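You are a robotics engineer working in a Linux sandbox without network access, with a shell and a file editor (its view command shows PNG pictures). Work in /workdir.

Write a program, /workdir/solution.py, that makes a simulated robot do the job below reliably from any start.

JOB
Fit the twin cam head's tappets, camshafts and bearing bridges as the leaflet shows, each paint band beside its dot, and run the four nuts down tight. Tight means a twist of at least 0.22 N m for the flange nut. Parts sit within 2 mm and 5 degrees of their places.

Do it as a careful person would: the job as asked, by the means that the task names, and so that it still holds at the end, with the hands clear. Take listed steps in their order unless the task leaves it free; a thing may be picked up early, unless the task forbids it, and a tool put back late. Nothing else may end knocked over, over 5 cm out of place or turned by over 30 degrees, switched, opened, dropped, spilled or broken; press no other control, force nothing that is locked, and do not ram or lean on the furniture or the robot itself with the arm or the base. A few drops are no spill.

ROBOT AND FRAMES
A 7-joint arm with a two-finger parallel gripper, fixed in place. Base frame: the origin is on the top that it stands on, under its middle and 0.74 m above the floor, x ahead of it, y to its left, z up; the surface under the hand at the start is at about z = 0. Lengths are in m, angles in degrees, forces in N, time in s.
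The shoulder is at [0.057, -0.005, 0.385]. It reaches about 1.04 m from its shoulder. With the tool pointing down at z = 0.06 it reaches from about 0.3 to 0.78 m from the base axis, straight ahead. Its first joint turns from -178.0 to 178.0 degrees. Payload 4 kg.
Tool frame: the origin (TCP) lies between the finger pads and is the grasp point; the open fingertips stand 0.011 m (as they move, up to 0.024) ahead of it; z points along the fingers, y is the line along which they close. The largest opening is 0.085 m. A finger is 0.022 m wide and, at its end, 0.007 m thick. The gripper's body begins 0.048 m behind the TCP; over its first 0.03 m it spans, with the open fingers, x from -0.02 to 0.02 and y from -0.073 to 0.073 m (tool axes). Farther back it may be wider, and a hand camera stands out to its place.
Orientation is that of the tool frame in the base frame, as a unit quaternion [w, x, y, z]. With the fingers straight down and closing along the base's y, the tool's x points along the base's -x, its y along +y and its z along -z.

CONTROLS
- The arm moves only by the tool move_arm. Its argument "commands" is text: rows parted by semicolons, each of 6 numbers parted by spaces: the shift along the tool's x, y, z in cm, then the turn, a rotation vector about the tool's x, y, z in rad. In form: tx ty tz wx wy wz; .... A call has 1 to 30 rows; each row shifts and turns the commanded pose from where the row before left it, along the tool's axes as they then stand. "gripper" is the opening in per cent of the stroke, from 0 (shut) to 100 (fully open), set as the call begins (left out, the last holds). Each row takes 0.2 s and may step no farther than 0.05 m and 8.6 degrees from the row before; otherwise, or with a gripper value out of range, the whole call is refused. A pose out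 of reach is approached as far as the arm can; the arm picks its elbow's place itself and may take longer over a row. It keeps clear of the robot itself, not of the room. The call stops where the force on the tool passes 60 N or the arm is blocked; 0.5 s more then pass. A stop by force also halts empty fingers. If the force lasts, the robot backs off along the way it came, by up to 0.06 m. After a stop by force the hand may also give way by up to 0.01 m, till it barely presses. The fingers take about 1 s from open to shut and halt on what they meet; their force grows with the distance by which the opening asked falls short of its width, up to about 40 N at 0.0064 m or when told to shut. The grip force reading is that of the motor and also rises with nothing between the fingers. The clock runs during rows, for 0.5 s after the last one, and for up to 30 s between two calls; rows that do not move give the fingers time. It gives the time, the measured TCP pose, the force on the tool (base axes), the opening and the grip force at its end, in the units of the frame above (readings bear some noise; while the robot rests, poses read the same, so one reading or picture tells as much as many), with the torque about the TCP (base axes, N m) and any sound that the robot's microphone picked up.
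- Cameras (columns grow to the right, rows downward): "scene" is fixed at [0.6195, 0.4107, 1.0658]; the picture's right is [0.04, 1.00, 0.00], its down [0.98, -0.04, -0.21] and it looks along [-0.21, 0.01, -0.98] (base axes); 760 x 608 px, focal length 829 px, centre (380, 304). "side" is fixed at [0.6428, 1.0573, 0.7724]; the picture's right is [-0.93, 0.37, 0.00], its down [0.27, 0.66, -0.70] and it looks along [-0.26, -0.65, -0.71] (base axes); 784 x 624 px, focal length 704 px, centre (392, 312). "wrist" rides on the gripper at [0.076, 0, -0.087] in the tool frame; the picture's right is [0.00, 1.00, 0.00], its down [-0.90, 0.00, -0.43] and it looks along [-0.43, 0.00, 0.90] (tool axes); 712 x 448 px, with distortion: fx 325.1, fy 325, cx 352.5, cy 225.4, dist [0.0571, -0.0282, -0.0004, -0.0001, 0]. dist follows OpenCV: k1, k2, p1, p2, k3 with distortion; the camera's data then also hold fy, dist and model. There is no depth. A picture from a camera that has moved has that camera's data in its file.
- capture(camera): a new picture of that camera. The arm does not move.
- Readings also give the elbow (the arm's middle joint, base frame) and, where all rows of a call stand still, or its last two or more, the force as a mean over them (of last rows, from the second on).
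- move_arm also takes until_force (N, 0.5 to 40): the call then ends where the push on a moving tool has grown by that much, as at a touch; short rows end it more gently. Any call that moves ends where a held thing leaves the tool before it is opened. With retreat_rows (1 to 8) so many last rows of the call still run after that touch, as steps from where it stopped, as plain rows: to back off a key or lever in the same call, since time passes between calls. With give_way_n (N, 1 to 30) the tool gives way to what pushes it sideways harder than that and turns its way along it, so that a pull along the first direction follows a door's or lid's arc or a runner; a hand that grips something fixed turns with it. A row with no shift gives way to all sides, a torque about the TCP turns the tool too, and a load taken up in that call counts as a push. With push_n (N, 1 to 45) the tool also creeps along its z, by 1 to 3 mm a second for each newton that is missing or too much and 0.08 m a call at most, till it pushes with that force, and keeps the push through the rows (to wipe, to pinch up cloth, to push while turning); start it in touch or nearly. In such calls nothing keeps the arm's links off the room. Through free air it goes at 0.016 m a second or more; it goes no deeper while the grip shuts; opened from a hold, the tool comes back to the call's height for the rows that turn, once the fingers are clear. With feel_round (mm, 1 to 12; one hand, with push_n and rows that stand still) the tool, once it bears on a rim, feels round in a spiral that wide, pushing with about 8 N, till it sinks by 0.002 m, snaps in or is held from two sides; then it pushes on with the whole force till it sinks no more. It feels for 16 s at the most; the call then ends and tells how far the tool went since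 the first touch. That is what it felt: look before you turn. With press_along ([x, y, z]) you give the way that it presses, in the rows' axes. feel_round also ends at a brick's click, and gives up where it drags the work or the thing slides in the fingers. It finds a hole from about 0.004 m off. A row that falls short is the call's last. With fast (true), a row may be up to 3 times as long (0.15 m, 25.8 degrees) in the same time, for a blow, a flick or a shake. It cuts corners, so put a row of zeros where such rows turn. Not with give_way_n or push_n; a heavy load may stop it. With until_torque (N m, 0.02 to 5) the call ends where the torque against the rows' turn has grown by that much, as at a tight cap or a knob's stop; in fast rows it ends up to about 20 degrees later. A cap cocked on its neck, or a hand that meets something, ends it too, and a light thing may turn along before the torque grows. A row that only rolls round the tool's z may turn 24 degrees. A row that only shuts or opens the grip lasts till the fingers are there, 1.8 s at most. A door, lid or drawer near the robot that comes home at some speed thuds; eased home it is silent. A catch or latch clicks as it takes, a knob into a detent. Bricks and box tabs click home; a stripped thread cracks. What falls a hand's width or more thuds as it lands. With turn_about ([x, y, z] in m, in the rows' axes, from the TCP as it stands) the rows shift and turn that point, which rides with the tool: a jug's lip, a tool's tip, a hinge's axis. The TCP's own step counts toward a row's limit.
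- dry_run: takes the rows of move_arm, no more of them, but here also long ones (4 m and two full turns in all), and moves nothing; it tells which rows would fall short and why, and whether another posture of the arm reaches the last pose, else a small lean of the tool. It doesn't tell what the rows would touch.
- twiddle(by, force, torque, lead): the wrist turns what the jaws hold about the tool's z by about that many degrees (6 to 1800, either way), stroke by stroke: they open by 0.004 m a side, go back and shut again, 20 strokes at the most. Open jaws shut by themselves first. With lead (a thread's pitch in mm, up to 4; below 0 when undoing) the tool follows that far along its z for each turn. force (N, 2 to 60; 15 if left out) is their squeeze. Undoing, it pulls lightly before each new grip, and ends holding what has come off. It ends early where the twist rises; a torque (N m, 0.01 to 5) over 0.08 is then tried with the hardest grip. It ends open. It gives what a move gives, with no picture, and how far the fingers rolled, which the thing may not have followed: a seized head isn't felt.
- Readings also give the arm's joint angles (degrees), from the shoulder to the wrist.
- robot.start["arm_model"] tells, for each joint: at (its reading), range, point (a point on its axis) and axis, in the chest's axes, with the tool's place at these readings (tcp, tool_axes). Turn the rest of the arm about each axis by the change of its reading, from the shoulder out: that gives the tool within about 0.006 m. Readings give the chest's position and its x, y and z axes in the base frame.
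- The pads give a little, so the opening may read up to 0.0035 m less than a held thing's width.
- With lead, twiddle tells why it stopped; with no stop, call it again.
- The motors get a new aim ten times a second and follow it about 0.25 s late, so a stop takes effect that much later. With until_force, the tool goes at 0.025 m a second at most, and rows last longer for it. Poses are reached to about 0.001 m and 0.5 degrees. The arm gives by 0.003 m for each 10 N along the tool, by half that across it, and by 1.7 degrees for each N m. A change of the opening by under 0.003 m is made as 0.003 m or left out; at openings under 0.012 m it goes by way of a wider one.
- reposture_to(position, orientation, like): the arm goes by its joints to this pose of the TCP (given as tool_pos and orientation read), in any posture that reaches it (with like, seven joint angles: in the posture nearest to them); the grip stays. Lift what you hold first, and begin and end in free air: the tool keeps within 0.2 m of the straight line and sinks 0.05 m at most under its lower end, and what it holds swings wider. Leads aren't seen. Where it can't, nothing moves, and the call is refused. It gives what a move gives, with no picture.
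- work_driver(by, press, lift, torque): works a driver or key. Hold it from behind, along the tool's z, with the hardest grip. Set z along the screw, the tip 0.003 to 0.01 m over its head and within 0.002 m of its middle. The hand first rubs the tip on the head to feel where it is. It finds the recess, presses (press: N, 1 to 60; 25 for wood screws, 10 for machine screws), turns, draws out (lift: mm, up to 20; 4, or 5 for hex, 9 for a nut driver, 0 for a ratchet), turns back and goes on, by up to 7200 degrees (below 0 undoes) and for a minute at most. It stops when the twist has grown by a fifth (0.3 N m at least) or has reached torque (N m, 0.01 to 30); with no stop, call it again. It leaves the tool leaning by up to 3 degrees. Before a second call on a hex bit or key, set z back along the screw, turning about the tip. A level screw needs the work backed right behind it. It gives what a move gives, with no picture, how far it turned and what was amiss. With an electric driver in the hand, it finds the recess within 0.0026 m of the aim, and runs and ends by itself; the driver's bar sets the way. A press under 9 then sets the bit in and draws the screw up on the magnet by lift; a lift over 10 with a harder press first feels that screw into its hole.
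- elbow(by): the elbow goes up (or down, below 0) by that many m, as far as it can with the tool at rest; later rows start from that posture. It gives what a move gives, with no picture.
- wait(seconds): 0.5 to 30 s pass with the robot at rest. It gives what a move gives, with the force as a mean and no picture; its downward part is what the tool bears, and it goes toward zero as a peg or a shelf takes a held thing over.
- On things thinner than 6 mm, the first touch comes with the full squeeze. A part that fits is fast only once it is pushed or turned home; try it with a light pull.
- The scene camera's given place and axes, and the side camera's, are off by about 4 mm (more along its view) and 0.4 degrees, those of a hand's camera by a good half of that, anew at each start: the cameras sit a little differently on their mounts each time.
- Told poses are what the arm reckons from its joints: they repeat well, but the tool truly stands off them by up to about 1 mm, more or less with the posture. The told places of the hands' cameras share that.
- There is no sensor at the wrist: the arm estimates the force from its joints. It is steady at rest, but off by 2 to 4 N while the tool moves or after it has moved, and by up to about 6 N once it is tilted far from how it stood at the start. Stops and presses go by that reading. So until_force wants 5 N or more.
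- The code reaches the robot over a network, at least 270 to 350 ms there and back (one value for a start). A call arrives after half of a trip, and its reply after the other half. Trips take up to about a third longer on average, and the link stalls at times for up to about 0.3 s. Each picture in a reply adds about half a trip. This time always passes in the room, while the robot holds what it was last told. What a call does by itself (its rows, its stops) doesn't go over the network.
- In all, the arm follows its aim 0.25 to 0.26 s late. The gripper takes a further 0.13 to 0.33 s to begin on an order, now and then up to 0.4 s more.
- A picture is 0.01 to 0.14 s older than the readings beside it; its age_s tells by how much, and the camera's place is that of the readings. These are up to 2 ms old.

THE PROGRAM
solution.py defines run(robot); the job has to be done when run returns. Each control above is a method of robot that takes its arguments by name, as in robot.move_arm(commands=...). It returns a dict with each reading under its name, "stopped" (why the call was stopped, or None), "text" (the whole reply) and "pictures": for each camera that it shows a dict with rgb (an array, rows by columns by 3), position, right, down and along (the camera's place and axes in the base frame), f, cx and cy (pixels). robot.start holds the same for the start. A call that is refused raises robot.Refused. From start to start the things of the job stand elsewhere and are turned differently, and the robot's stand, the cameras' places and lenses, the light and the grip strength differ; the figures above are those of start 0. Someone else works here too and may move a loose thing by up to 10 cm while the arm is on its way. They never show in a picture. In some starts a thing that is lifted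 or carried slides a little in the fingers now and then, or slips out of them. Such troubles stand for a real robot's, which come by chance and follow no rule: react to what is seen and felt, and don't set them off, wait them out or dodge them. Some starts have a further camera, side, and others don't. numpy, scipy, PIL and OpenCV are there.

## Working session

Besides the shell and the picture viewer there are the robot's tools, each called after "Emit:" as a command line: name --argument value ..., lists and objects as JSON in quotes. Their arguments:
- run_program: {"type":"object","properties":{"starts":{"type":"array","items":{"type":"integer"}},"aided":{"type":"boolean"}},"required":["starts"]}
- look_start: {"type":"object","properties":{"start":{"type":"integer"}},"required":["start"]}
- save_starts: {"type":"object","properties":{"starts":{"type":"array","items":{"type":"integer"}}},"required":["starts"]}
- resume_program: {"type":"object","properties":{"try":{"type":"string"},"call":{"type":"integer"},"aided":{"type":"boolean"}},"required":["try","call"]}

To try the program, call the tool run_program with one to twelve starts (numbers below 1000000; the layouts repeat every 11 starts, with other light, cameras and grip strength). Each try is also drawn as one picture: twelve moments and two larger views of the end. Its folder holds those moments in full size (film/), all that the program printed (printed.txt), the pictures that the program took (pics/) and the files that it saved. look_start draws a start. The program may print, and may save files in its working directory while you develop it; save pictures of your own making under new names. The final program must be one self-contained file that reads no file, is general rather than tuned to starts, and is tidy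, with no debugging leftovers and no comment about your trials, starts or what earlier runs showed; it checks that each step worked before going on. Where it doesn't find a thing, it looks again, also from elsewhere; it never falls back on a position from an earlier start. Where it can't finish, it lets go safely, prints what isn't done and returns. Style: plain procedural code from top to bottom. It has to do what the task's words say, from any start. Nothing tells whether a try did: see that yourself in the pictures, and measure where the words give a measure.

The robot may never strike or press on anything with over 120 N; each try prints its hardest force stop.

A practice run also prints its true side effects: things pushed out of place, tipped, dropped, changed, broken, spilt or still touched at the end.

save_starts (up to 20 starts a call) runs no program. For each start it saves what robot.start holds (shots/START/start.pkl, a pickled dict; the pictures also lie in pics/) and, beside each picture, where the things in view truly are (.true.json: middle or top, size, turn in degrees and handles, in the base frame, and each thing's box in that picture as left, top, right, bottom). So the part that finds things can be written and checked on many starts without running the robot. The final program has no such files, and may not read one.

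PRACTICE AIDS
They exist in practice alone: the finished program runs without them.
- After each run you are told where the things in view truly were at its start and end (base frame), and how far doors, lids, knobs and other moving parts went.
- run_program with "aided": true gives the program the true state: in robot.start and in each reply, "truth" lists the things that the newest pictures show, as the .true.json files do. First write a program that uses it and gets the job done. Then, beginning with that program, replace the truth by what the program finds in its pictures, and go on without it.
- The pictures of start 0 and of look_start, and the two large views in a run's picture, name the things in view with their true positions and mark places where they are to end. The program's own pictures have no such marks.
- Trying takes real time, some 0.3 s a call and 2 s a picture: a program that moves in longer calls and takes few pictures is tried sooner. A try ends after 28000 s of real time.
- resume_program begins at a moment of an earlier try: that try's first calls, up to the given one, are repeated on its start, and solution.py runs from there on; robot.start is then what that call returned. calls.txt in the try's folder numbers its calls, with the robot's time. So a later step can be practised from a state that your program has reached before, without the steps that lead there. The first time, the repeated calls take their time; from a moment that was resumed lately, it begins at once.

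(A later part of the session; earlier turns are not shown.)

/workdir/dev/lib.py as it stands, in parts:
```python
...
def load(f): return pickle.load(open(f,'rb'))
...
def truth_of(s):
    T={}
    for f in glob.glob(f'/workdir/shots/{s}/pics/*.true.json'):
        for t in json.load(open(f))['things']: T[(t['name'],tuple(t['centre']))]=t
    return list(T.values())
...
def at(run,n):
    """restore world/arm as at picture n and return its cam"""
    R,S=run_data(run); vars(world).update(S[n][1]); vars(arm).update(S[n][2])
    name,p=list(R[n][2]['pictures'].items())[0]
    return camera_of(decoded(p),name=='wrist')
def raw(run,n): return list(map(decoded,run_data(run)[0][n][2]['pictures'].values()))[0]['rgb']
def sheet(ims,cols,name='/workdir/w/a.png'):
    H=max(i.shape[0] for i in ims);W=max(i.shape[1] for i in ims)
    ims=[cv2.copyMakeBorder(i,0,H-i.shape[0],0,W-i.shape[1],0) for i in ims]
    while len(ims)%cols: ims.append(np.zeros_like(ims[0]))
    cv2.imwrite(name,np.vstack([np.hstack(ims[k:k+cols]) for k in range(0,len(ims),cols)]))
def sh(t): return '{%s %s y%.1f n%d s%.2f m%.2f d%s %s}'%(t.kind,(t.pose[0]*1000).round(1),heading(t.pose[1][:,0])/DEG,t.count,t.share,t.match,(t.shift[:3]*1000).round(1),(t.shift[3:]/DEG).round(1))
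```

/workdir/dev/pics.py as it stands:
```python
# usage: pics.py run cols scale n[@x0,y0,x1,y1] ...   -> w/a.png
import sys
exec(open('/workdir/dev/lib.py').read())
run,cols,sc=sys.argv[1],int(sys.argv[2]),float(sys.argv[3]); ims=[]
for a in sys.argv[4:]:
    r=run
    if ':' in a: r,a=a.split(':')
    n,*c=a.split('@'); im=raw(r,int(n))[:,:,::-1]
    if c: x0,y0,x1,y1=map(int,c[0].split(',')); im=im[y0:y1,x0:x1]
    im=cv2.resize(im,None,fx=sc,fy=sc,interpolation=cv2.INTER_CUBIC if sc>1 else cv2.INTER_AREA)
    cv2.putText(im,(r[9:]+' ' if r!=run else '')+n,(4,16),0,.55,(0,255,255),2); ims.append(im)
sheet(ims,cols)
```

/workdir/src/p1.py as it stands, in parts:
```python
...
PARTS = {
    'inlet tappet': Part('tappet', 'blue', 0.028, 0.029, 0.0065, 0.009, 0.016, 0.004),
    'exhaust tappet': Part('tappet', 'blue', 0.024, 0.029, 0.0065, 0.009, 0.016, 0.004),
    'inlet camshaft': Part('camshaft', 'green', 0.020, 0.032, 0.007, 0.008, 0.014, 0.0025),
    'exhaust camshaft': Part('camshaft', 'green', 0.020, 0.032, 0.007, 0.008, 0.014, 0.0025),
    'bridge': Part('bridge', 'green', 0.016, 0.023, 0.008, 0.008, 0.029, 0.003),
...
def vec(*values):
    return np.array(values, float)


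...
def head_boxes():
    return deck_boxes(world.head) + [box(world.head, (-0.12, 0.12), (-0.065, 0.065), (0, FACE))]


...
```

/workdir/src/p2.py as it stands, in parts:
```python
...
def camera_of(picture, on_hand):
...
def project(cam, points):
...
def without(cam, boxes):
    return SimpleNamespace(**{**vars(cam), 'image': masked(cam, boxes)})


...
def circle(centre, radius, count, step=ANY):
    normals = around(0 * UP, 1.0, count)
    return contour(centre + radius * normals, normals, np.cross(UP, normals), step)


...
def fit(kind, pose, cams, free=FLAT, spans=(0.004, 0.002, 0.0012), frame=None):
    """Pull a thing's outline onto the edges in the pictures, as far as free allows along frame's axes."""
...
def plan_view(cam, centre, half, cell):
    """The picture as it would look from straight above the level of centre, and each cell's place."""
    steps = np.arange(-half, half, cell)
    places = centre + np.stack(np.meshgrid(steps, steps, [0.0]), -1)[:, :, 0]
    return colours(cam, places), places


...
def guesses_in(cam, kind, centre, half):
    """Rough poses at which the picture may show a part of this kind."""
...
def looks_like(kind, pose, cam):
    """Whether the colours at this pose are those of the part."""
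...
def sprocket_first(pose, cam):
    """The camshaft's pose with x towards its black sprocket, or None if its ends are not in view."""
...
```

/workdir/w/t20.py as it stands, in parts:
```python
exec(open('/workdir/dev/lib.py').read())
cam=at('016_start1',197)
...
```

```bash
cd /workdir && tail -n 42 runs/016_start4/log.txt | cut -c1-230; echo ------; tail -n 42 runs/016_start13/log.txt | cut -c1-230
```

```text
  < height_over  None
< run_down  True
> fit_part nut <[102.5 -47.3 120. ] y0.0>
  < plan_for  {grip=<[ 0.   0.  18.8] y0.0 l[0. 0.]> take=<[654.4 389.7  19. ] y-35.3> put=<[102.5 -47.3 120. ] y90.0>}
  > pick {nut <[654.4 389.7  19. ] y24.7> n43 s1.00 m0.55 d[ 0.1 -0.   0. ] [-0.   0.   0.7]} {grip=<[ 0.   0.  18.8] y0.0 l[0. 0.]> take=<[654.4 389.7  19. ] y-35.3> put=<[102.5 -47.3 120. ] y90.0>}
    #396 t677.0 8r <[654.4 388.2 169.3] y-35.3 l[-0.2  0.2]> e[-0.1 -1.5 -0.7] F[-0.1  0.6  0. ] T-0.27 g20.4/0 j7 -64  
    #397 pic wrist settle[-0.4  0.4  0.3] e[-0.2 -0.2 -0. ]
    < fit pick {nut <[656.1 390.2  19. ] y-35.6> n45 s0.83 m0.35 d[1.  1.3 0. ] [-0.   0.  -0.3]}
  < pick  False
  > survey [654.4 389.7  19. ] ..
    #398 t679.5 4r <[649.1 375.7 252.2] y-35.3 l[1.7 3.4]> e[-0.   0.8 -0.3] F[-0.5  0.7 -0.7] T-0.04 g20.4/0 j7 -62  
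    #399 pic wrist settle[0.2 0.  0.5] e[0.1 0.3 0.1]
    < parts_in  [{nut <[703.1 390.8  19. ] y30.3> n49 s0.91 m0.62 d[-0.1  0.2  0. ] [ 0.  -0.   0.3]} {nut <[652.8 389.4  19. ] y54.8> n51 s0.94 m0.56 d[0.3 0.3 0. ] [ 0.  -0.   0.8]}]
  < survey  None
  < plan_for  {grip=<[ 0.   0.  18.8] y0.0 l[0. 0.]> take=<[652.8 389.4  19. ] y-5.2> put=<[102.5 -47.3 120. ] y90.0>}
  > pick {nut <[652.8 389.4  19. ] y54.8> n51 s0.94 m0.56 d[0.3 0.3 0. ] [ 0.  -0.   0.8]} {grip=<[ 0.   0.  18.8] y0.0 l[0. 0.]> take=<[652.8 389.4  19. ] y-5.2> put=<[102.5 -47.3 120. ] y90.0>}
    #402 t683.5 5r <[652.6 389.  169.5] y-5.2 l[0.2 0.1]> e[-0.2 -0.4 -0.5] F[0.1 2.  0.4] T-0.07 g20.4/0 j7 -35  
    #403 pic wrist settle[ 0.2 -0.  -0.3] e[ 0.  -0.2 -0.4]
    < fit pick {nut <[653.2 389.3  19. ] y-5.4> n52 s0.96 m0.58 d[ 0.4 -0.   0. ] [ 0.   0.  -0.2]}
    #404 t685.8 4r <[653.1 388.5  73.6] y-5.6 l[ 0.1 -0.1]> e[-0.1 -0.9 -0.2] F[0.5 2.2 0.5] T-0.38 g20.4/0 j7 -35  
    #405 pic wrist settle[-0.1  0.3  0.5] e[-0.1 -0.3  0.2]
    < fit pick {nut <[655.7 389.   19. ] y-5.5> n81 s0.75 m0.36 d[ 2.6 -0.1 -0. ] [ 0.  -0.  -0.1]}
  < pick  False
  > survey [652.8 389.4  19. ] ..
    #406 t688.7 8r <[649.6 380.  253.2] y-5.3 l[3.  2.4]> e[0.2 0.5 0.4] F[ 0.8  0.5 -1.9] T-0.06 g20.4/0 j7 -33  
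    #407 pic wrist settle[ 0.3 -0.2 -0.3] e[0.2 0.2 0. ]
    < parts_in  [{nut <[652.9 389.3  19. ] y12.1> n52 s0.96 m0.62 d[ 0.1 -0.   0. ] [0.  0.  0.1]}]
  < survey  None
  < plan_for  {grip=<[ 0.   0.  18.8] y0.0 l[0. 0.]> take=<[652.9 389.3  19. ] y12.1> put=<[102.5 -47.3 120. ] y90.0>}
  > pick {nut <[652.9 389.3  19. ] y12.1> n52 s0.96 m0.62 d[ 0.1 -0.   0. ] [0.  0.  0.1]} {grip=<[ 0.   0.  18.8] y0.0 l[0. 0.]> take=<[652.9 389.3  19. ] y12.1> put=<[102.5 -47.3 120. ] y90.0>}
    #410 t692.6 4r <[653.4 389.5 170.1] y11.9 l[0.  0.1]> e[0.5 0.2 0.1] F[-1.3  1.3 -1. ] T-0.21 g20.4/0 j7 -18  
    #411 pic wrist settle[0.1 0.1 0. ] e[0.4 0.1 0.1]
    < fit pick {nut <[656.1 388.9  19. ] y11.9> n47 s0.87 m0.38 d[ 3.1 -1.1 -0. ] [ 0.  -0.  -0.3]}
  < pick  False
  > survey [652.9 389.3  19. ] ..
    #412 t694.8 4r <[648.7 382.6 252.7] y12.3 l[3.6 1.3]> e[-0.5  0.1 -0.3] F[ 1.   1.5 -0.2] T-0.17 g20.4/0 j7 -17  
    #413 pic wrist settle[-0.1 -0.   0.4] e[-0.4 -0.   0.1]
    < parts_in  [{nut <[652.9 389.4  19. ] y12.1> n54 s1.00 m0.58 d[0.2 0.2 0. ] [0.  0.  0.1]}]
  < survey  None
< fit_part  False
#414 t697.0 1r <[648.9 382.8 249.1] y12.4 l[3.6 1.2]> e[-0.1  0.2 -0.9] F[0.8 1.4 0.3] T-0.17 g20.4/0 j7 -17  
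END mount [ 0.4  1.2 -4.7] [0.5 2.7 1.8] balance [100.9 100.3  98.8]
------
      #657 t988.4 1r <[691.2 379.1 251.7] y42.7 l[ 8.1 -1.6]> e[-0.2  0.3 -0.3] F[-1.4  2.  -0.6] T-0.17 g20.9/0 j7 11  
      #658 pic wrist settle[ 0.2 -0.  -0.4] e[-0.   0.2 -0.4]
    < survey  None
    #659 pic scene settle[0. 0. 0.] e[-0.   0.2 -0.4]
    < tray_in  [635.3 309.2   6. ]
    < tray_in  [ 15.  318.1   6. ]
    > survey [635.3 309.2   6. ] [inlet tappet exhaust tappet nut]
      #660 t992.0 3r <[643.3 314.9 253.2] y39.9 l[0.3 0.2]> e[ 0.1 -0.9  0.3] F[-0.3  1.7 -0.8] T-0.19 g20.9/0 j7 11  
      #661 pic wrist settle[ 0.2  0.3 -0.4] e[ 0.2 -0.3  0. ]
      < parts_in  [{nut <[709.9 387.6  19. ] y36.7> n49 s0.91 m0.65 d[-0.2 -0.2  0. ] [ 0.  -0.   0.7]}]
    < survey  None
  < find_part  True
  < plan_for  {grip=<[-3.8  0.  19.1] y0.0 l[9. 0.]> take=<[709.9 387.6  19. ] y36.7> put=<[102.5  47.3 120. ] y-90.0>}
  > pick {nut <[709.9 387.6  19. ] y36.7> n49 s0.91 m0.65 d[-0.2 -0.2  0. ] [ 0.  -0.   0.7]} {grip=<[-3.8  0.  19.1] y0.0 l[9. 0.]> take=<[709.9 387.6  19. ] y36.7> put=<[102.5  47.3 120. ] y-90.0>}
    #664 t995.4 5r <[706.2 385.3 169. ] y36.7 l[8.7 0.1]> e[-0.7 -0.  -1. ] F[-0.9  0.9  0.1] T-0.01 g20.9/0 j7 6  
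    #665 pic wrist settle[0.6 0.3 1.3] e[-0.1  0.2  0.1]
    < fit pick {nut <[712.7 386.8  19. ] y36.4> n51 s0.94 m0.43 d[ 1.8 -2.3  0. ] [ 0.   0.  -0.3]}
  < pick  False
  > survey [709.9 387.6  19. ] ..
    #666 t997.6 4r <[689.9 377.7 252.4] y37.3 l[ 8.  -0.6]> e[-0.2  0.6  0.4] F[-0.2  1.8  0.4] T-0.22 g20.9/0 j7 6  
    #667 pic wrist settle[ 0.4 -0.1 -0.6] e[ 0.1  0.3 -0.1]
  < survey  None
  > find_part nut [709.9 387.6  19. ]
    > survey [709.9 387.6  19. ] ..
      #668 t1000.0 1r <[690.1 377.6 252.1] y37.3 l[ 7.9 -0.6]> e[0.  0.5 0. ] F[-0.3  1.9  0.4] T-0.20 g20.9/0 j7 6  
      #669 pic wrist settle[ 0.2 -0.  -0.2] e[ 0.1  0.3 -0.1]
      < parts_in  [{nut <[710.5 387.8  19. ] y41.5> n54 s1.00 m0.63 d[0.8 0.4 0. ] [ 0.  -0.  -0.5]}]
    < survey  None
  < find_part  True
  < plan_for  {grip=<[-3.8  0.  19.1] y0.0 l[9. 0.]> take=<[710.5 387.8  19. ] y41.5> put=<[102.5  47.3 120. ] y-90.0>}
  > pick {nut <[710.5 387.8  19. ] y41.5> n54 s1.00 m0.63 d[0.8 0.4 0. ] [ 0.  -0.  -0.5]} {grip=<[-3.8  0.  19.1] y0.0 l[9. 0.]> take=<[710.5 387.8  19. ] y41.5> put=<[102.5  47.3 120. ] y-90.0>}
    #672 t1003.7 4r <[707.5 385.  169.4] y41.3 l[ 8.8 -0. ]> e[-0.2 -0.4 -0.6] F[-0.7  1.2 -0.6] T0.04 g20.9/0 j7 11  
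    #673 pic wrist settle[ 0.  -0.2  0.5] e[-0.1 -0.3 -0. ]
    < fit pick {nut <[711.9 389.3  19. ] y41.4> n48 s0.89 m0.40 d[2.  0.2 0. ] [-0.   0.  -0.1]}
  < pick  False
  > survey [710.5 387.8  19. ] ..
    #674 t1005.8 4r <[690.1 377.9 252.5] y42.2 l[ 7.9 -1.5]> e[-0.  -0.1  0.5] F[-1.5  1.7 -1.4] T-0.38 g20.9/0 j7 11  
    #675 pic wrist settle[-0.1 -0.2 -0.1] e[-0.1 -0.2  0.2]
  < survey  None
< fit_part  False
#676 t1008.1 1r <[690.1 377.7 250.1] y42.2 l[ 7.9 -1.5]> e[ 0.  -0.2  0.1] F[-0.6  0.9 -0.6] T-0.07 g20.9/0 j7 11  
END mount [-0.   0.1 -3.8] [ 2.6  0.3 -0.2] balance [103.  100.4  96.8]
```

```bash
cd /workdir && cp w/a.png w/b.png && cat > w/t21.py <<'E'
exec(open('/workdir/dev/lib.py').read())
ims=[]
for run,ns,p in (('016_start4',(397,399,403,405,407,411),vec(.653,.389,.019)),('016_start13',(661,665,667,669,673,675),vec(.710,.3875,.019))):
  for n in ns:
    cam=at(run,n); u,v=project(cam,p).astype(int)
    im=raw(run,n)[max(v-35,0):v+35,max(u-35,0):u+35,::-1]
    im=cv2.resize(im,(280,280),interpolation=cv2.INTER_CUBIC); cv2.putText(im,str(n),(4,16),0,.55,(0,255,255),2); ims.append(im)
sheet(ims,6)
E
python3 w/t21.py
```

```text
(no output)
```

View /workdir/w/a.png

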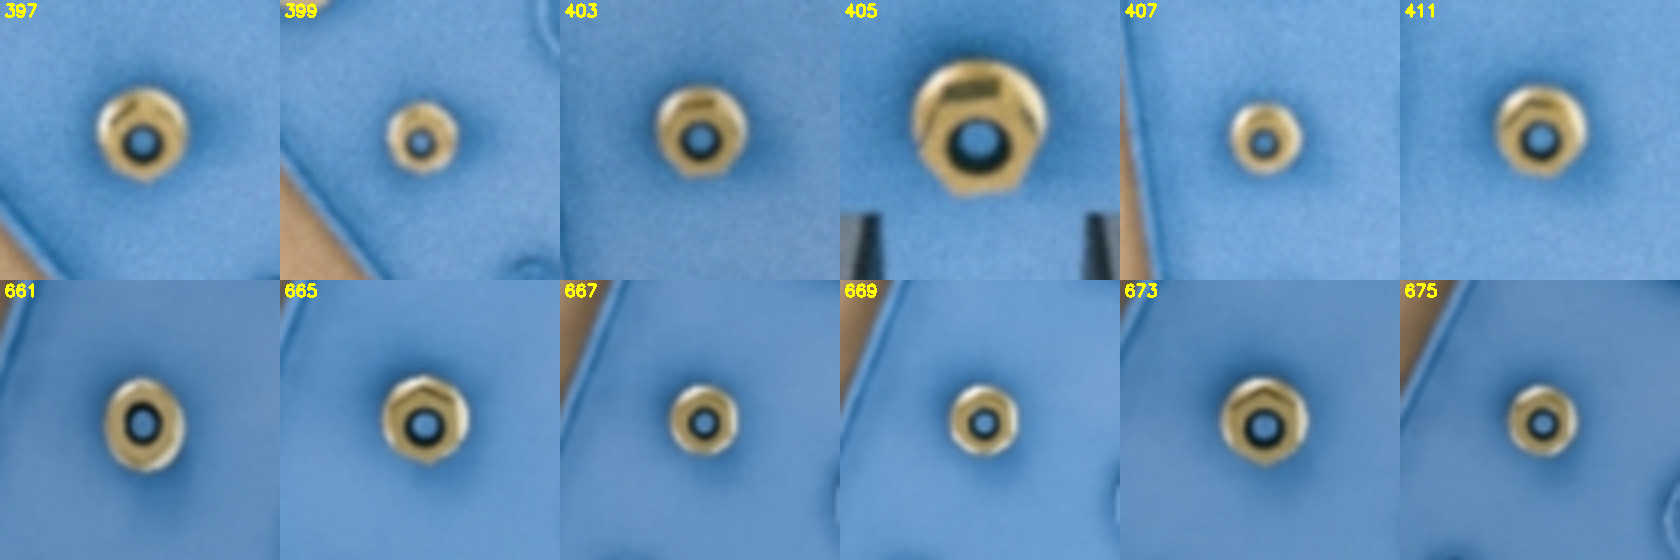

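View /workdir/w/b.png

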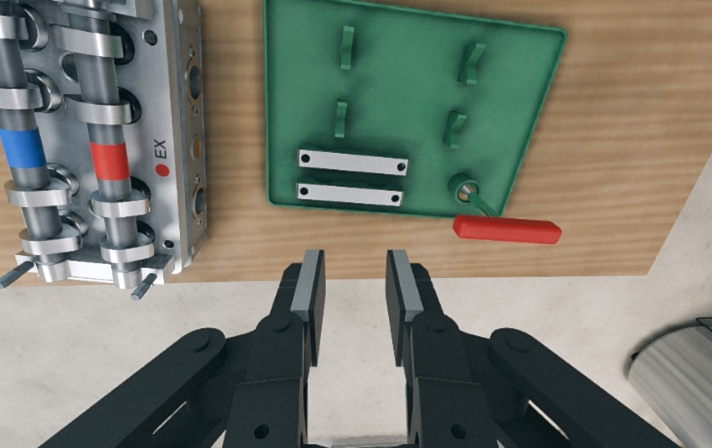

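```bash
cd /workdir && grep -n "#21[0-9] \|#22[0-9] \|#23[0-9] " runs/016_start13/log.txt | cut -c1-330 | head -30; echo; grep -n "#7[3-9] \|#8[0-3] " runs/016_start10/log.txt | cut -c1-330; grep -c "left the tool" runs/*/log.txt | grep -v ":0"
```

```text
343:  #211 dry would fall short: row 2 (row 2: the arm would meet the robot's body; short by 0.009 m and 
346:    #214 t272.3 7r <[ 35.2 267.9 170.1] y-7.9 l[-0.1 -9. ]> e[-0.3  0.2  0.1] F[-0.3  1.  -1.2] T-0.12 g28.4/0 j7 -108  
347:    #215 pic wrist settle[ 0.1 -0.1 -0.2] e[-0.1  0.  -0.1]
349:    #216 t274.5 4r <[ 35.1 268.2  84.2] y-7.8 l[-0.1 -9.1]> e[-0.2 -0.2 -0.4] F[-0.4  0.9  0.7] T-0.02 g28.4/0 j7 -111  
350:    #217 pic wrist settle[0.1 0.6 0.4] e[-0.1  0.2 -0. ]
352:    #218 t277.7 9r <[ 35.4 268.8  48.3] y-7.8 l[-0.1 -9.1]> e[ 0.2  0.1 -0.2] F[-0.5  1.   0.4] T0.10 g28.4/0 j7 -110 until_force=7 
354:    #219 t279.4 1r <[ 35.4 268.6  48.5] y-7.8 l[-0.1 -9.1]> e[ 0.2 -0.1 -0. ] F[-0.7  0.6  0.3] T-0.06 g19.6/38 j7 -110 gap=0 
357:    #220 t281.1 14r <[ 34.9 268.3 165.4] y-7.9 l[-0.1 -8.7]> e[-295.2  -21.9   -4.6] F[-1.4  0.1 -0.4] T-0.21 g0.0/26 j7 -107  stopped in row 5: the held thing left the tool; the commanded pose is now the measured one
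358:    #221 t283.7 9r <[330.2 290.2 169.6] y-11.1 l[-0.  -9.3]> e[ 0.1  0.  -0.4] F[-2.2  1.  -0.8] T0.01 g0.0/27 j7 -69  
361:    #222 t286.4 9r <[ 51.4 269.8 252.7] y32.2 l[0.  0.1]> e[-0.3  0.4 -0.2] F[-0.6  1.5 -0.7] T-0.29 g0.0/27 j7 -67  
362:    #223 pic wrist settle[ 0.1 -0.2 -0.2] e[-0.  0. -0.]
367:  #224 t289.6 1r <[ 51.4 269.7 252.6] y32.0 l[-0.1  0.1]> e[-0.1  0.1  0. ] F[-0.7  1.4 -0.9] T-0.32 g28.1/0 j7 -67 gap=0.0280 
368:  #226 dry would fall short: row 2 (row 2: the arm would meet the robot's body; short by 0.03 m and 0
369:  #228 dry would fall short: row 2 (row 2: the arm would meet the robot's body; short by 0.032 m and 
370:  #230 dry would fall short: row 2 (row 2: the arm would meet the robot's body; short by 0.021 m and 
371:  #232 dry would fall short: row 2 (row 2: the arm would meet the robot's body; short by 0.029 m and 
372:  #234 dry would fall short: row 5 (row 5: the arm would meet the robot's body; short by 0.029 m and 
373:  #236 dry would fall short: row 2 (row 2: the arm would meet the robot's body; short by 0.024 m and 
374:  #238 dry would fall short: row 2 (row 2: the arm would meet the robot's body; short by 0.02 m and 0

144:    #73 pic wrist settle[-0.4  0.  -0.3] e[ 0.1  0.1 -0. ]
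146:    #74 t112.3 4r <[716.1 321.3  81.5] y149.9 l[-5.9 -0.3]> e[-0.6  0.4 -0.5] F[-1.5  1.4 -0.1] T0.05 g37.1/0 j7 127  
147:    #75 pic wrist settle[-0.2  0.1  0.2] e[-0.4  0.2 -0.1]
149:    #76 t115.4 9r <[716.8 321.2  45.6] y149.9 l[-5.9 -0.3]> e[ 0.2  0.3 -0.5] F[-1.3  0.5  0.9] T0.05 g37.1/0 j7 128 until_force=7 
151:    #77 t117.8 1r <[716.9 321.3  46. ] y149.9 l[-5.9 -0.3]> e[ 0.3  0.4 -0.1] F[-2.   0.1  2.8] T0.09 g27.4/42 j7 128 gap=0 
154:    #78 t121.5 26r <[499.1 348.9 169.1] y78.4 l[-5.9 -0.2]> e[253.  -34.6  -0.9] F[-1.5 -1.3 -2.9] T0.01 g0.0/32 j7 59  heard: thud ; stopped in row 15: the held thing left the tool; the commanded pose is now the measured one
155:    #79 t124.8 12r <[246.  384.5 170.8] y-4.9 l[-5.7 -0.4]> e[-0.1  1.   0.8] F[ 0.5  1.1 -0.1] T0.15 g0.0/32 j7 -19  
158:    #80 t128.2 13r <[712.  305.  251.8] y-39.3 l[1.7 3.4]> e[-0.2 -0.4 -0.8] F[-2.2  0.  -1. ] T-0.04 g0.0/31 j7 -53  
159:    #81 pic wrist settle[-0.1 -0.6  0.5] e[-0.  -0.1 -0. ]
165:      #82 t130.6 1r <[712.3 305.8 253.3] y-38.8 l[1.8 3.5]> e[0.  0.3 0.7] F[-2.4 -0.5 -1.3] T0.02 g0.0/32 j7 -53  
166:      #83 pic wrist settle[-0.2 -0.4 -0.4] e[-0.1 -0.1  0.1]
runs/015_start7/log.txt:1
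runs/015_start9/log.txt:2
runs/016_start10/log.txt:1
runs/016_start13/log.txt:1
```

View /workdir/runs/016_start8/film.png

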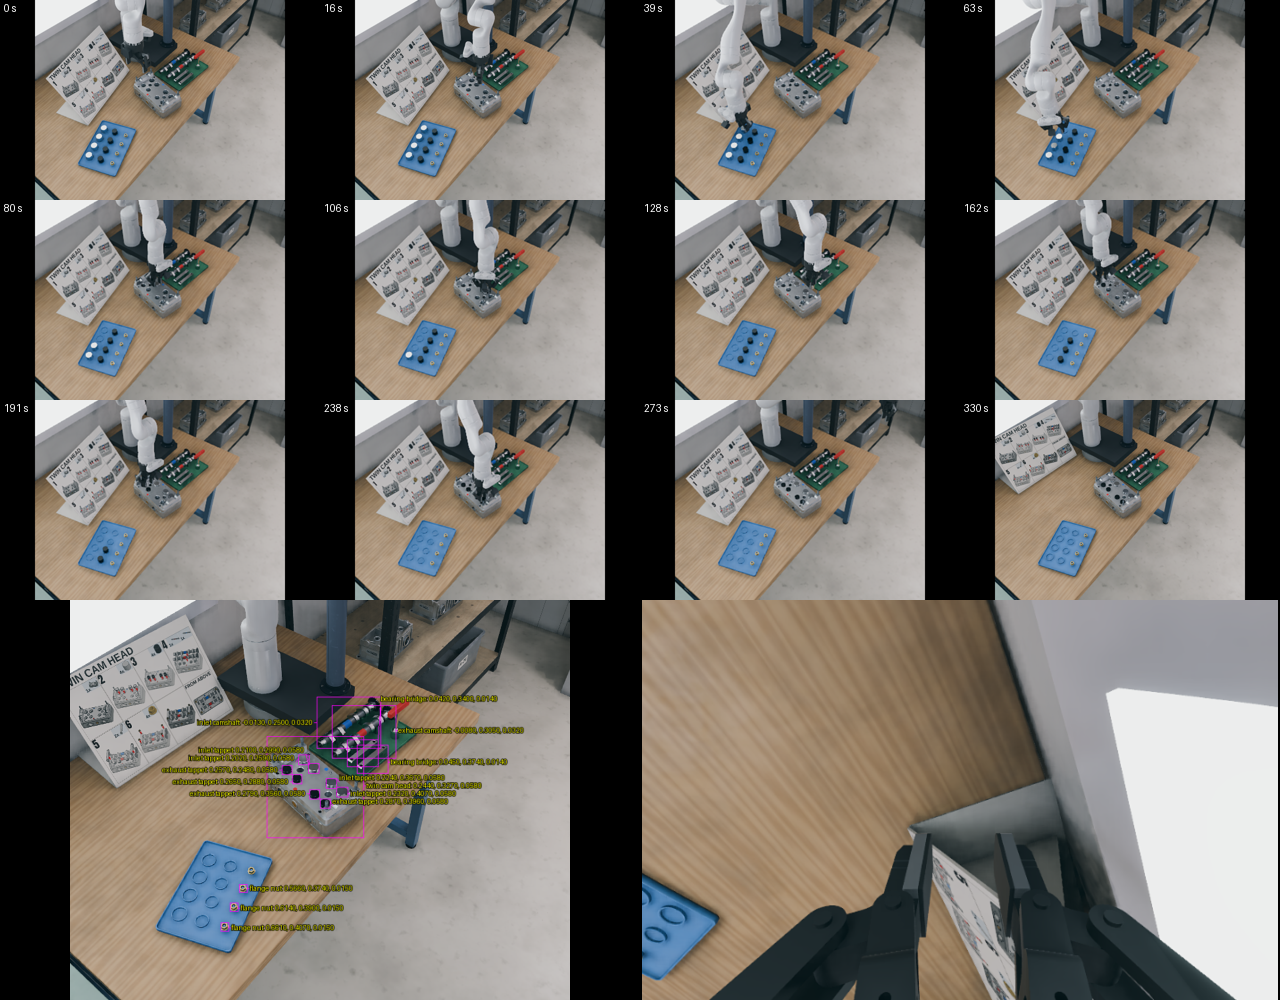

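```bash
cd /workdir && cat > w/t22.py <<'E'
exec(open('/workdir/dev/lib.py').read())
ims=[]
for s in range(11):
    st=load(f'/workdir/shots/{s}/start.pkl')
    cam=camera_of(st['pictures']['scene'],False) if (setattr(arm,'pose',None) or True) else None
    flat,places=plan_view(cam,vec(.3,.15,0),.75,.004)
    im=np.nan_to_num(flat,nan=60).clip(0,255).astype(np.uint8)[:,:,::-1].copy()
    def px(p): return (int((p[0]-places[0,0,0])/.004),int((p[1]-places[0,0,1])/.004))
    cv2.circle(im,px((0,0)),5,(0,0,255),-1); cv2.circle(im,px(cam.told[0]),5,(255,0,255),-1)
    cv2.putText(im,str(s),(4,16),0,.6,(0,255,255),2)
    ims.append(im)
    print(s,[(t['name'],t['centre'],t['size'],t['yaw']) for t in truth_of(s) if t['name'] not in PARTS and 'bridge' not in t['name'] and 'flange' not in t['name']], cam.told[0])
sheet(ims,4)
E
python3 w/t22.py
```

```text
0 [('twin cam head', [0.41, 0.368, 0.058], [0.24, 0.13, 0.115], 11.0)] [0.6195 0.4107 1.0658]
1 [('twin cam head', [0.387, 0.413, 0.058], [0.24, 0.13, 0.115], 171.0)] [0.5686 0.409  1.0829]
2 [('twin cam head', [0.343, 0.312, 0.058], [0.24, 0.13, 0.115], 169.0)] [1.0054 0.6847 0.7413]
3 [('twin cam head', [0.36, 0.333, 0.058], [0.24, 0.13, 0.115], 91.0)] [0.5067 1.1401 0.6354]
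4 [('twin cam head', [0.338, 0.327, 0.058], [0.24, 0.13, 0.115], -102.0)] [0.993  0.7686 0.6679]
5 [('twin cam head', [0.363, 0.289, 0.058], [0.24, 0.13, 0.115], 156.0)] [0.7603 0.3641 1.0691]
6 [('twin cam head', [0.353, 0.415, 0.058], [0.24, 0.13, 0.115], 159.0)] [1.0853 1.0114 1.0286]
7 [('twin cam head', [0.259, 0.321, 0.058], [0.24, 0.13, 0.115], -107.0)] [0.9864 0.5939 0.7568]
8 [('twin cam head', [0.244, 0.327, 0.058], [0.24, 0.13, 0.115], 78.0)] [0.9726 0.9164 1.0991]
9 [('twin cam head', [0.476, 0.002, 0.058], [0.24, 0.13, 0.115], 5.0)] [ 1.2114 -0.043   0.7724]
10 [('twin cam head', [0.321, 0.405, 0.058], [0.24, 0.13, 0.115], 175.0)] [0.9509 0.8787 0.6947]
```

View /workdir/w/a.png

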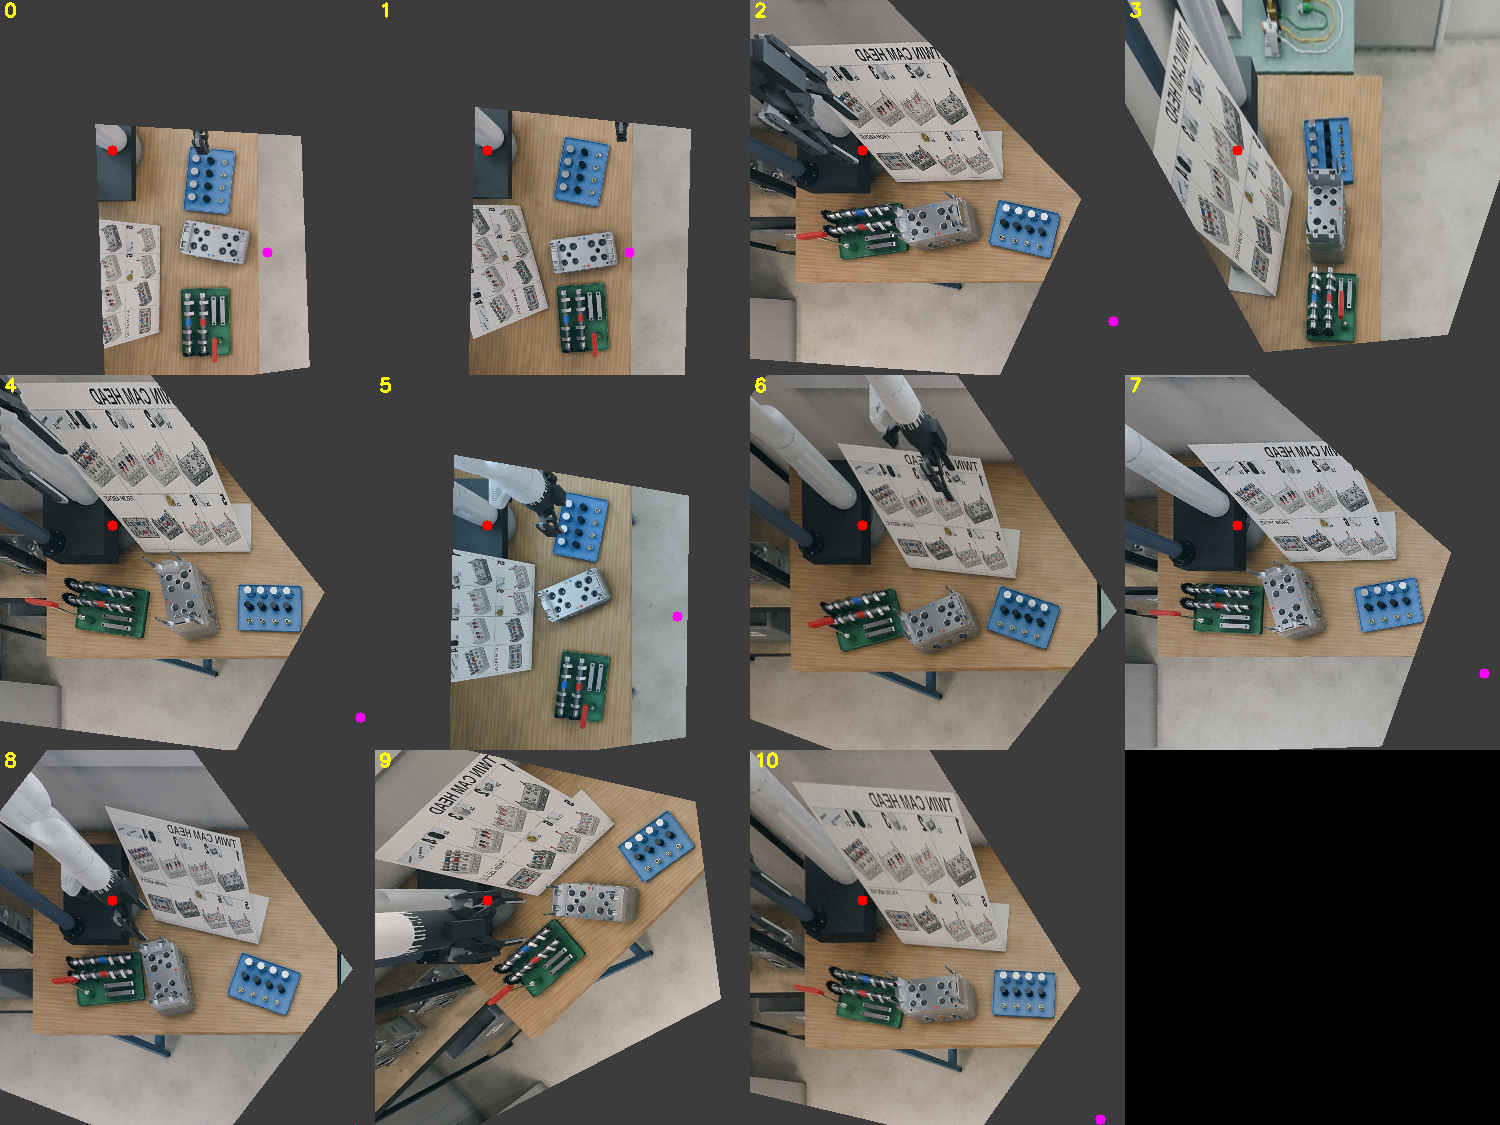

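```bash
cd /workdir && grep "left the tool" runs/015_start[79]/log.txt | cut -c1-260; grep -n "survey\|parts_in\|pic " runs/016_start8/log.txt | cut -c1-200 | head -14; grep -n -A22 "fit_part inlet camshaft" runs/016_start8/log.txt | cut -c1-200
```

```text
runs/015_start7/log.txt:  #309 t508.4 22r <[245.3 435.5 138.2] y170.1 l[-0.1  0.2]> e[1.9 1.  3.7] F[-1.5 -1.   3.1] T0.09 g0.0/25 j7 80 until_torque=0.2000 stopped in row 7: the held thing left the tool; the commanded pose is now the measured one
runs/015_start9/log.txt:  #261 t384.4 1r <[378.  -53.4 143.8] y167.1 l[-0.2  0.1]> e[-0.1 -0.1  2.4] F[-1.4 -0.4  0.4] T-0.07 g0.0/26 j7 123 gap=0 stopped in row 1: the held thing left the tool; the commanded pose is now the measured one
runs/015_start9/log.txt:  #262 t389.3 21r <[378.2 -53.9 143.2] y-88.2 l[0.2 0.3]> e[ 0.2 -0.5  0.4] F[-2.6 -0.9  1.3] T-0.04 g0.0/26 j7 -48 until_torque=0.2000 stopped in row 19: the held thing left the tool; the commanded pose is now the measured one
3:    #1 pic scene settle[0. 0. 0.] e[0. 0. 0.]
6:    #3 pic wrist settle[ 0.3 -0.1  0.2] e[0. 0. 0.]
10:  #5 pic wrist settle[-0.7  0.3 -0.4] e[-0.1  0.1 -0. ]
12:  #7 pic wrist settle[ 0.3  0.1 -0.2] e[-0.  -0.2  0.1]
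14:  #9 pic wrist settle[-0.6 -0.  -0.2] e[-0.1  0.1 -0.1]
20:#10 pic scene settle[0. 0. 0.] e[-0.1  0.1 -0.1]
23:> survey [ -8.5 317.2   6. ] [inlet camshaft exhaust camshaft bridge]
25:  #12 pic wrist settle[ 0.4 -0.1 -0.2] e[ 0.1 -0.   0.1]
26:  < parts_in  [{exhaust camshaft <[  0.5 305.   32. ] y174.2> n169 s0.90 m0.55 d[-0.  -0.9  0. ] [ 0.  -0.   0.2]}]
27:  < parts_in  [{bridge <[ 46. 375.  23.] y-5.6> n108 s1.00 m0.86 d[ 0.2 -0.1  0. ] [ 0.   0.  -0.2]} {bridge <[ 42.6 341.   23. ] y174.4> n108 s1.00 m0.86 d[-0.1  0.1  0. ] [-0.  -0.  -0.2]}]
28:< survey  None
29:> survey [606.4 337.4   6. ] [inlet tappet exhaust tappet nut]
31:  #14 pic wrist settle[-0.3  0.  -0.1] e[-0.1 -0.2  0.1]
32:  < parts_in  [{inlet tappet <[556.5 253.   29. ] y0.0> n48 s1.00 m0.82 d[-0.2  0.2  0. ] [0. 0. 0.]} {inlet tappet <[650.4 286.4  29. ] y0.0> n48 s1.00 m0.79 d[-0.1  0.2 -0. ] [-0.  0.  0.]} {inle
307:> fit_part inlet camshaft <[ 0. 28. 86.] y0.0>
308-  > find_part inlet camshaft None
309-    #158 pic scene settle[0. 0. 0.] e[-0.   0.1 -0.3]
310-    < tray_in  [606.2 337.    6. ]
311-    < tray_in  [-11.2 317.5   6. ]
312-    > survey [-11.2 317.5   6. ] [inlet camshaft exhaust camshaft bridge]
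313-      #159 t248.6 13r <[-17.4 326.3 253. ] y121.4 l[ 0.1 -0.1]> e[-0.9  0.1  0.1] F[ 0.  -0.8 -0.3] T0.16 g28.4/0 j7 -6  
314-      #160 pic wrist settle[ 0.3  0.3 -0.5] e[-0.3  0.1 -0.1]
315-      < parts_in  [{exhaust camshaft <[  0.9 305.2  32. ] y174.3> n181 s0.96 m0.54 d[-0.5  1.2  0. ] [ 0.   0.  -1.7]}]
316-      < parts_in  [{bridge <[ 42.6 341.2  23. ] y-5.7> n108 s1.00 m0.86 d[ 0.1 -0.3  0. ] [-0.  -0.   0.2]} {bridge <[ 46.  375.1  23. ] y-5.7> n108 s1.00 m0.86 d[ 0.2 -0.3  0. ] [-0.  -0.   0.2]}
317-    < survey  None
318-    > survey [ -6.  374.2   0. ] ..
319-      #161 t251.3 3r <[-10.9 382.9 252.7] y118.2 l[0.  0.2]> e[-0.1 -0.4 -0.2] F[-0.3 -1.6  0.8] T0.15 g28.4/0 j7 -7  
320-      #162 pic wrist settle[ 0.1 -0.2 -0. ] e[-0.  -0.3 -0.1]
321-      < parts_in  [{bridge <[ 42.5 340.7  23. ] y-5.7> n108 s1.00 m0.87 d[-0. -0.  0.] [-0.  -0.   0.1]} {bridge <[ 45.9 374.6  23. ] y-5.7> n108 s1.00 m0.86 d[0.2 0.  0. ] [-0.  -0.   0.2]}]
322-    < survey  None
323-    > survey [-184.3  291.1    0. ] ..
324-      #163 t255.3 7r <[-193.2  296.8  252.7] y147.4 l[0. 0.]> e[-0.3  0.3 -0.2] F[-0.9  0.6  0.2] T0.17 g28.4/0 j7 -17  
325-      #164 pic wrist settle[-0.3 -0.1 -0.3] e[-0.3  0.  -0.2]
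326-      < parts_in  [{exhaust camshaft <[-64.6 389.6  32. ] y-4.4> n150 s0.80 m0.42 d[-1.6 -2.   0. ] [ 0.   0.  -0.4]}]
327-    < survey  None
328-    > survey [190.  357.1   0. ] ..
329-      #165 t259.8 11r <[191.  366.8 252.7] y87.0 l[0. 0.]> e[ 0.5 -0.5 -0.2] F[-1.5 -0.7  0.9] T0.28 g28.4/0 j7 -8  
```

```bash
cd /workdir && python3 dev/pics.py 016_start8 2 1.1 12 160 162 164 && cat > w/t23.py <<'E'
exec(open('/workdir/dev/lib.py').read())
for n in (12,160,162,164):
    cam=at('016_start8',n); cam=without(cam,head_boxes())
    for kind in ('inlet camshaft','exhaust camshaft'):
        for g in guesses_in(cam,kind,vec(-.01,.317,.032),.2):
            t=fit(kind,g,[cam],spans=(0.005,0.003,0.002,0.0015))
            print(n,sh(t),looks_like(kind,t.pose,cam),sprocket_first(t.pose,cam) is not None)
E
python3 w/t23.py
```

```text
12 {inlet camshaft [ -5.  248.8  32. ] y174.3 n180 s0.97 m0.50 d[-0.6  0.7  0. ] [0.  0.  0.3]} True False
12 {inlet camshaft [-160.2  118.1   32. ] y34.5 n75 s0.40 m0.26 d[-0.   1.3 -0. ] [-0.  -0.   0.5]} True True
12 {inlet camshaft [-126.7  260.1   32. ] y168.5 n123 s0.65 m0.21 d[-1.3  0.3  0. ] [-0.   0.   0.5]} False True
12 {inlet camshaft [-121.   319.3   32. ] y176.3 n119 s0.63 m0.18 d[-1.3 -1.1 -0. ] [-0.   0.   0.3]} False True
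12 {exhaust camshaft [  0.5 305.   32. ] y174.2 n169 s0.90 m0.55 d[-0.5 -1.   0. ] [ 0.  -0.   0.2]} True True
12 {exhaust camshaft [-75.9 393.2  32. ] y173.5 n146 s0.78 m0.41 d[ 1.1 -2.3  0. ] [-0.  -0.   1.5]} False False
12 {exhaust camshaft [-167.8  402.    32. ] y176.9 n167 s0.89 m0.37 d[ 2.1 -0.8  0. ] [-0.   0.   0.9]} False True
12 {exhaust camshaft [ 21.8 251.9  32. ] y173.2 n87 s0.54 m0.33 d[5.7 0.7 0. ] [ 0.   0.  -0.8]} False False
160 {inlet camshaft [ -4.7 249.3  32. ] y175.2 n148 s0.91 m0.46 d[-0.6  2.4  0. ] [ 0.   0.  -0.8]} True False
160 {inlet camshaft [-118.3  320.2   32. ] y162.1 n95 s0.55 m0.21 d[-0.  -0.8 -0. ] [0.  0.  0.1]} False False
160 {inlet camshaft [-124.1  264.5   32. ] y165.6 n122 s0.65 m0.22 d[ 0.8  0.  -0. ] [-0.  -0.  -0.4]} False True
160 {inlet camshaft [-100.7  112.2   32. ] y75.6 n75 s0.40 m0.20 d[-5.1  0.5 -0. ] [ 0.   0.  -0.4]} False False
160 {exhaust camshaft [  0.9 305.2  32. ] y174.3 n181 s0.96 m0.54 d[-0.6  1.7  0. ] [ 0.   0.  -1.7]} True True
160 {exhaust camshaft [-38.  361.2  32. ] y176.1 n99 s0.53 m0.40 d[-1.8 -0.   0. ] [-0.   0.   0.1]} False True
160 {exhaust camshaft [-73.7 364.5  32. ] y176.2 n89 s0.51 m0.40 d[-0.   0.7  0. ] [-0.   0.   0.2]} False False
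160 {exhaust camshaft [ 32.4 254.4  32. ] y10.1 n97 s0.61 m0.24 d[3.  0.6 0. ] [0.  0.  0.1]} False False
162 {inlet camshaft [-117.   323.9   32. ] y178.8 n141 s0.75 m0.31 d[-0.8 -1.9 -0. ] [ 0.  -0.   0.8]} False False
162 {inlet camshaft [-124.2  260.2   32. ] y169.1 n138 s0.77 m0.27 d[ 0.7  3.9 -0. ] [-0.   0.  -0.9]} False False
162 {inlet camshaft [-86.1 319.9  32. ] y170.8 n129 s0.69 m0.32 d[-0.  -1.3 -0. ] [-0.  -0.  -1.2]} False False
162 {inlet camshaft [-55.4 314.1  32. ] y170.9 n140 s0.74 m0.39 d[-1.2  1.1  0. ] [-0.  -0.   0.9]} False True
162 {exhaust camshaft [  0.5 304.6  32. ] y170.6 n145 s0.90 m0.50 d[-0.1  3.3  0. ] [ 0.   0.  -1.4]} True False
162 {exhaust camshaft [-41.4 343.8  32. ] y0.6 n117 s0.62 m0.33 d[1.8 0.2 0. ] [-0.   0.   0.6]} False True
162 {exhaust camshaft [-125.6  350.8   32. ] y172.7 n138 s0.73 m0.29 d[5.3 0.1 0. ] [ 0.  -0.   0.7]} False True
164 {inlet camshaft [-125.9  201.    32. ] y10.5 n93 s0.72 m0.21 d[ 0. -1.  0.] [-0.   0.   0.5]} False True
164 {inlet camshaft [-114.3  318.5   32. ] y5.4 n101 s0.54 m0.24 d[-0.  -0.7 -0. ] [ 0.  -0.  -0.6]} False False
164 {inlet camshaft [-127.4  265.5   32. ] y164.1 n86 s0.49 m0.20 d[4.4 0.1 0. ] [-0.  -0.   0.1]} False True
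164 {exhaust camshaft [-64.6 389.6  32. ] y175.6 n148 s0.79 m0.42 d[-1.7 -2.3  0. ] [ 0.   0.  -0.4]} True True
164 {exhaust camshaft [ 31.  382.8  32. ] y174.3 n125 s0.89 m0.52 d[-2.5 -2.4  0. ] [ 0.  -0.   0.3]} False False
164 {exhaust camshaft [  1.  306.7  32. ] y172.2 n69 s0.85 m0.48 d[-1.5  3.5 -0. ] [ 0.   0.  -1.8]} True False
164 {exhaust camshaft [-102.1  317.2   32. ] y5.5 n130 s0.69 m0.30 d[-1.6 -0.8 -0. ] [-0.   0.   1.5]} False False
```

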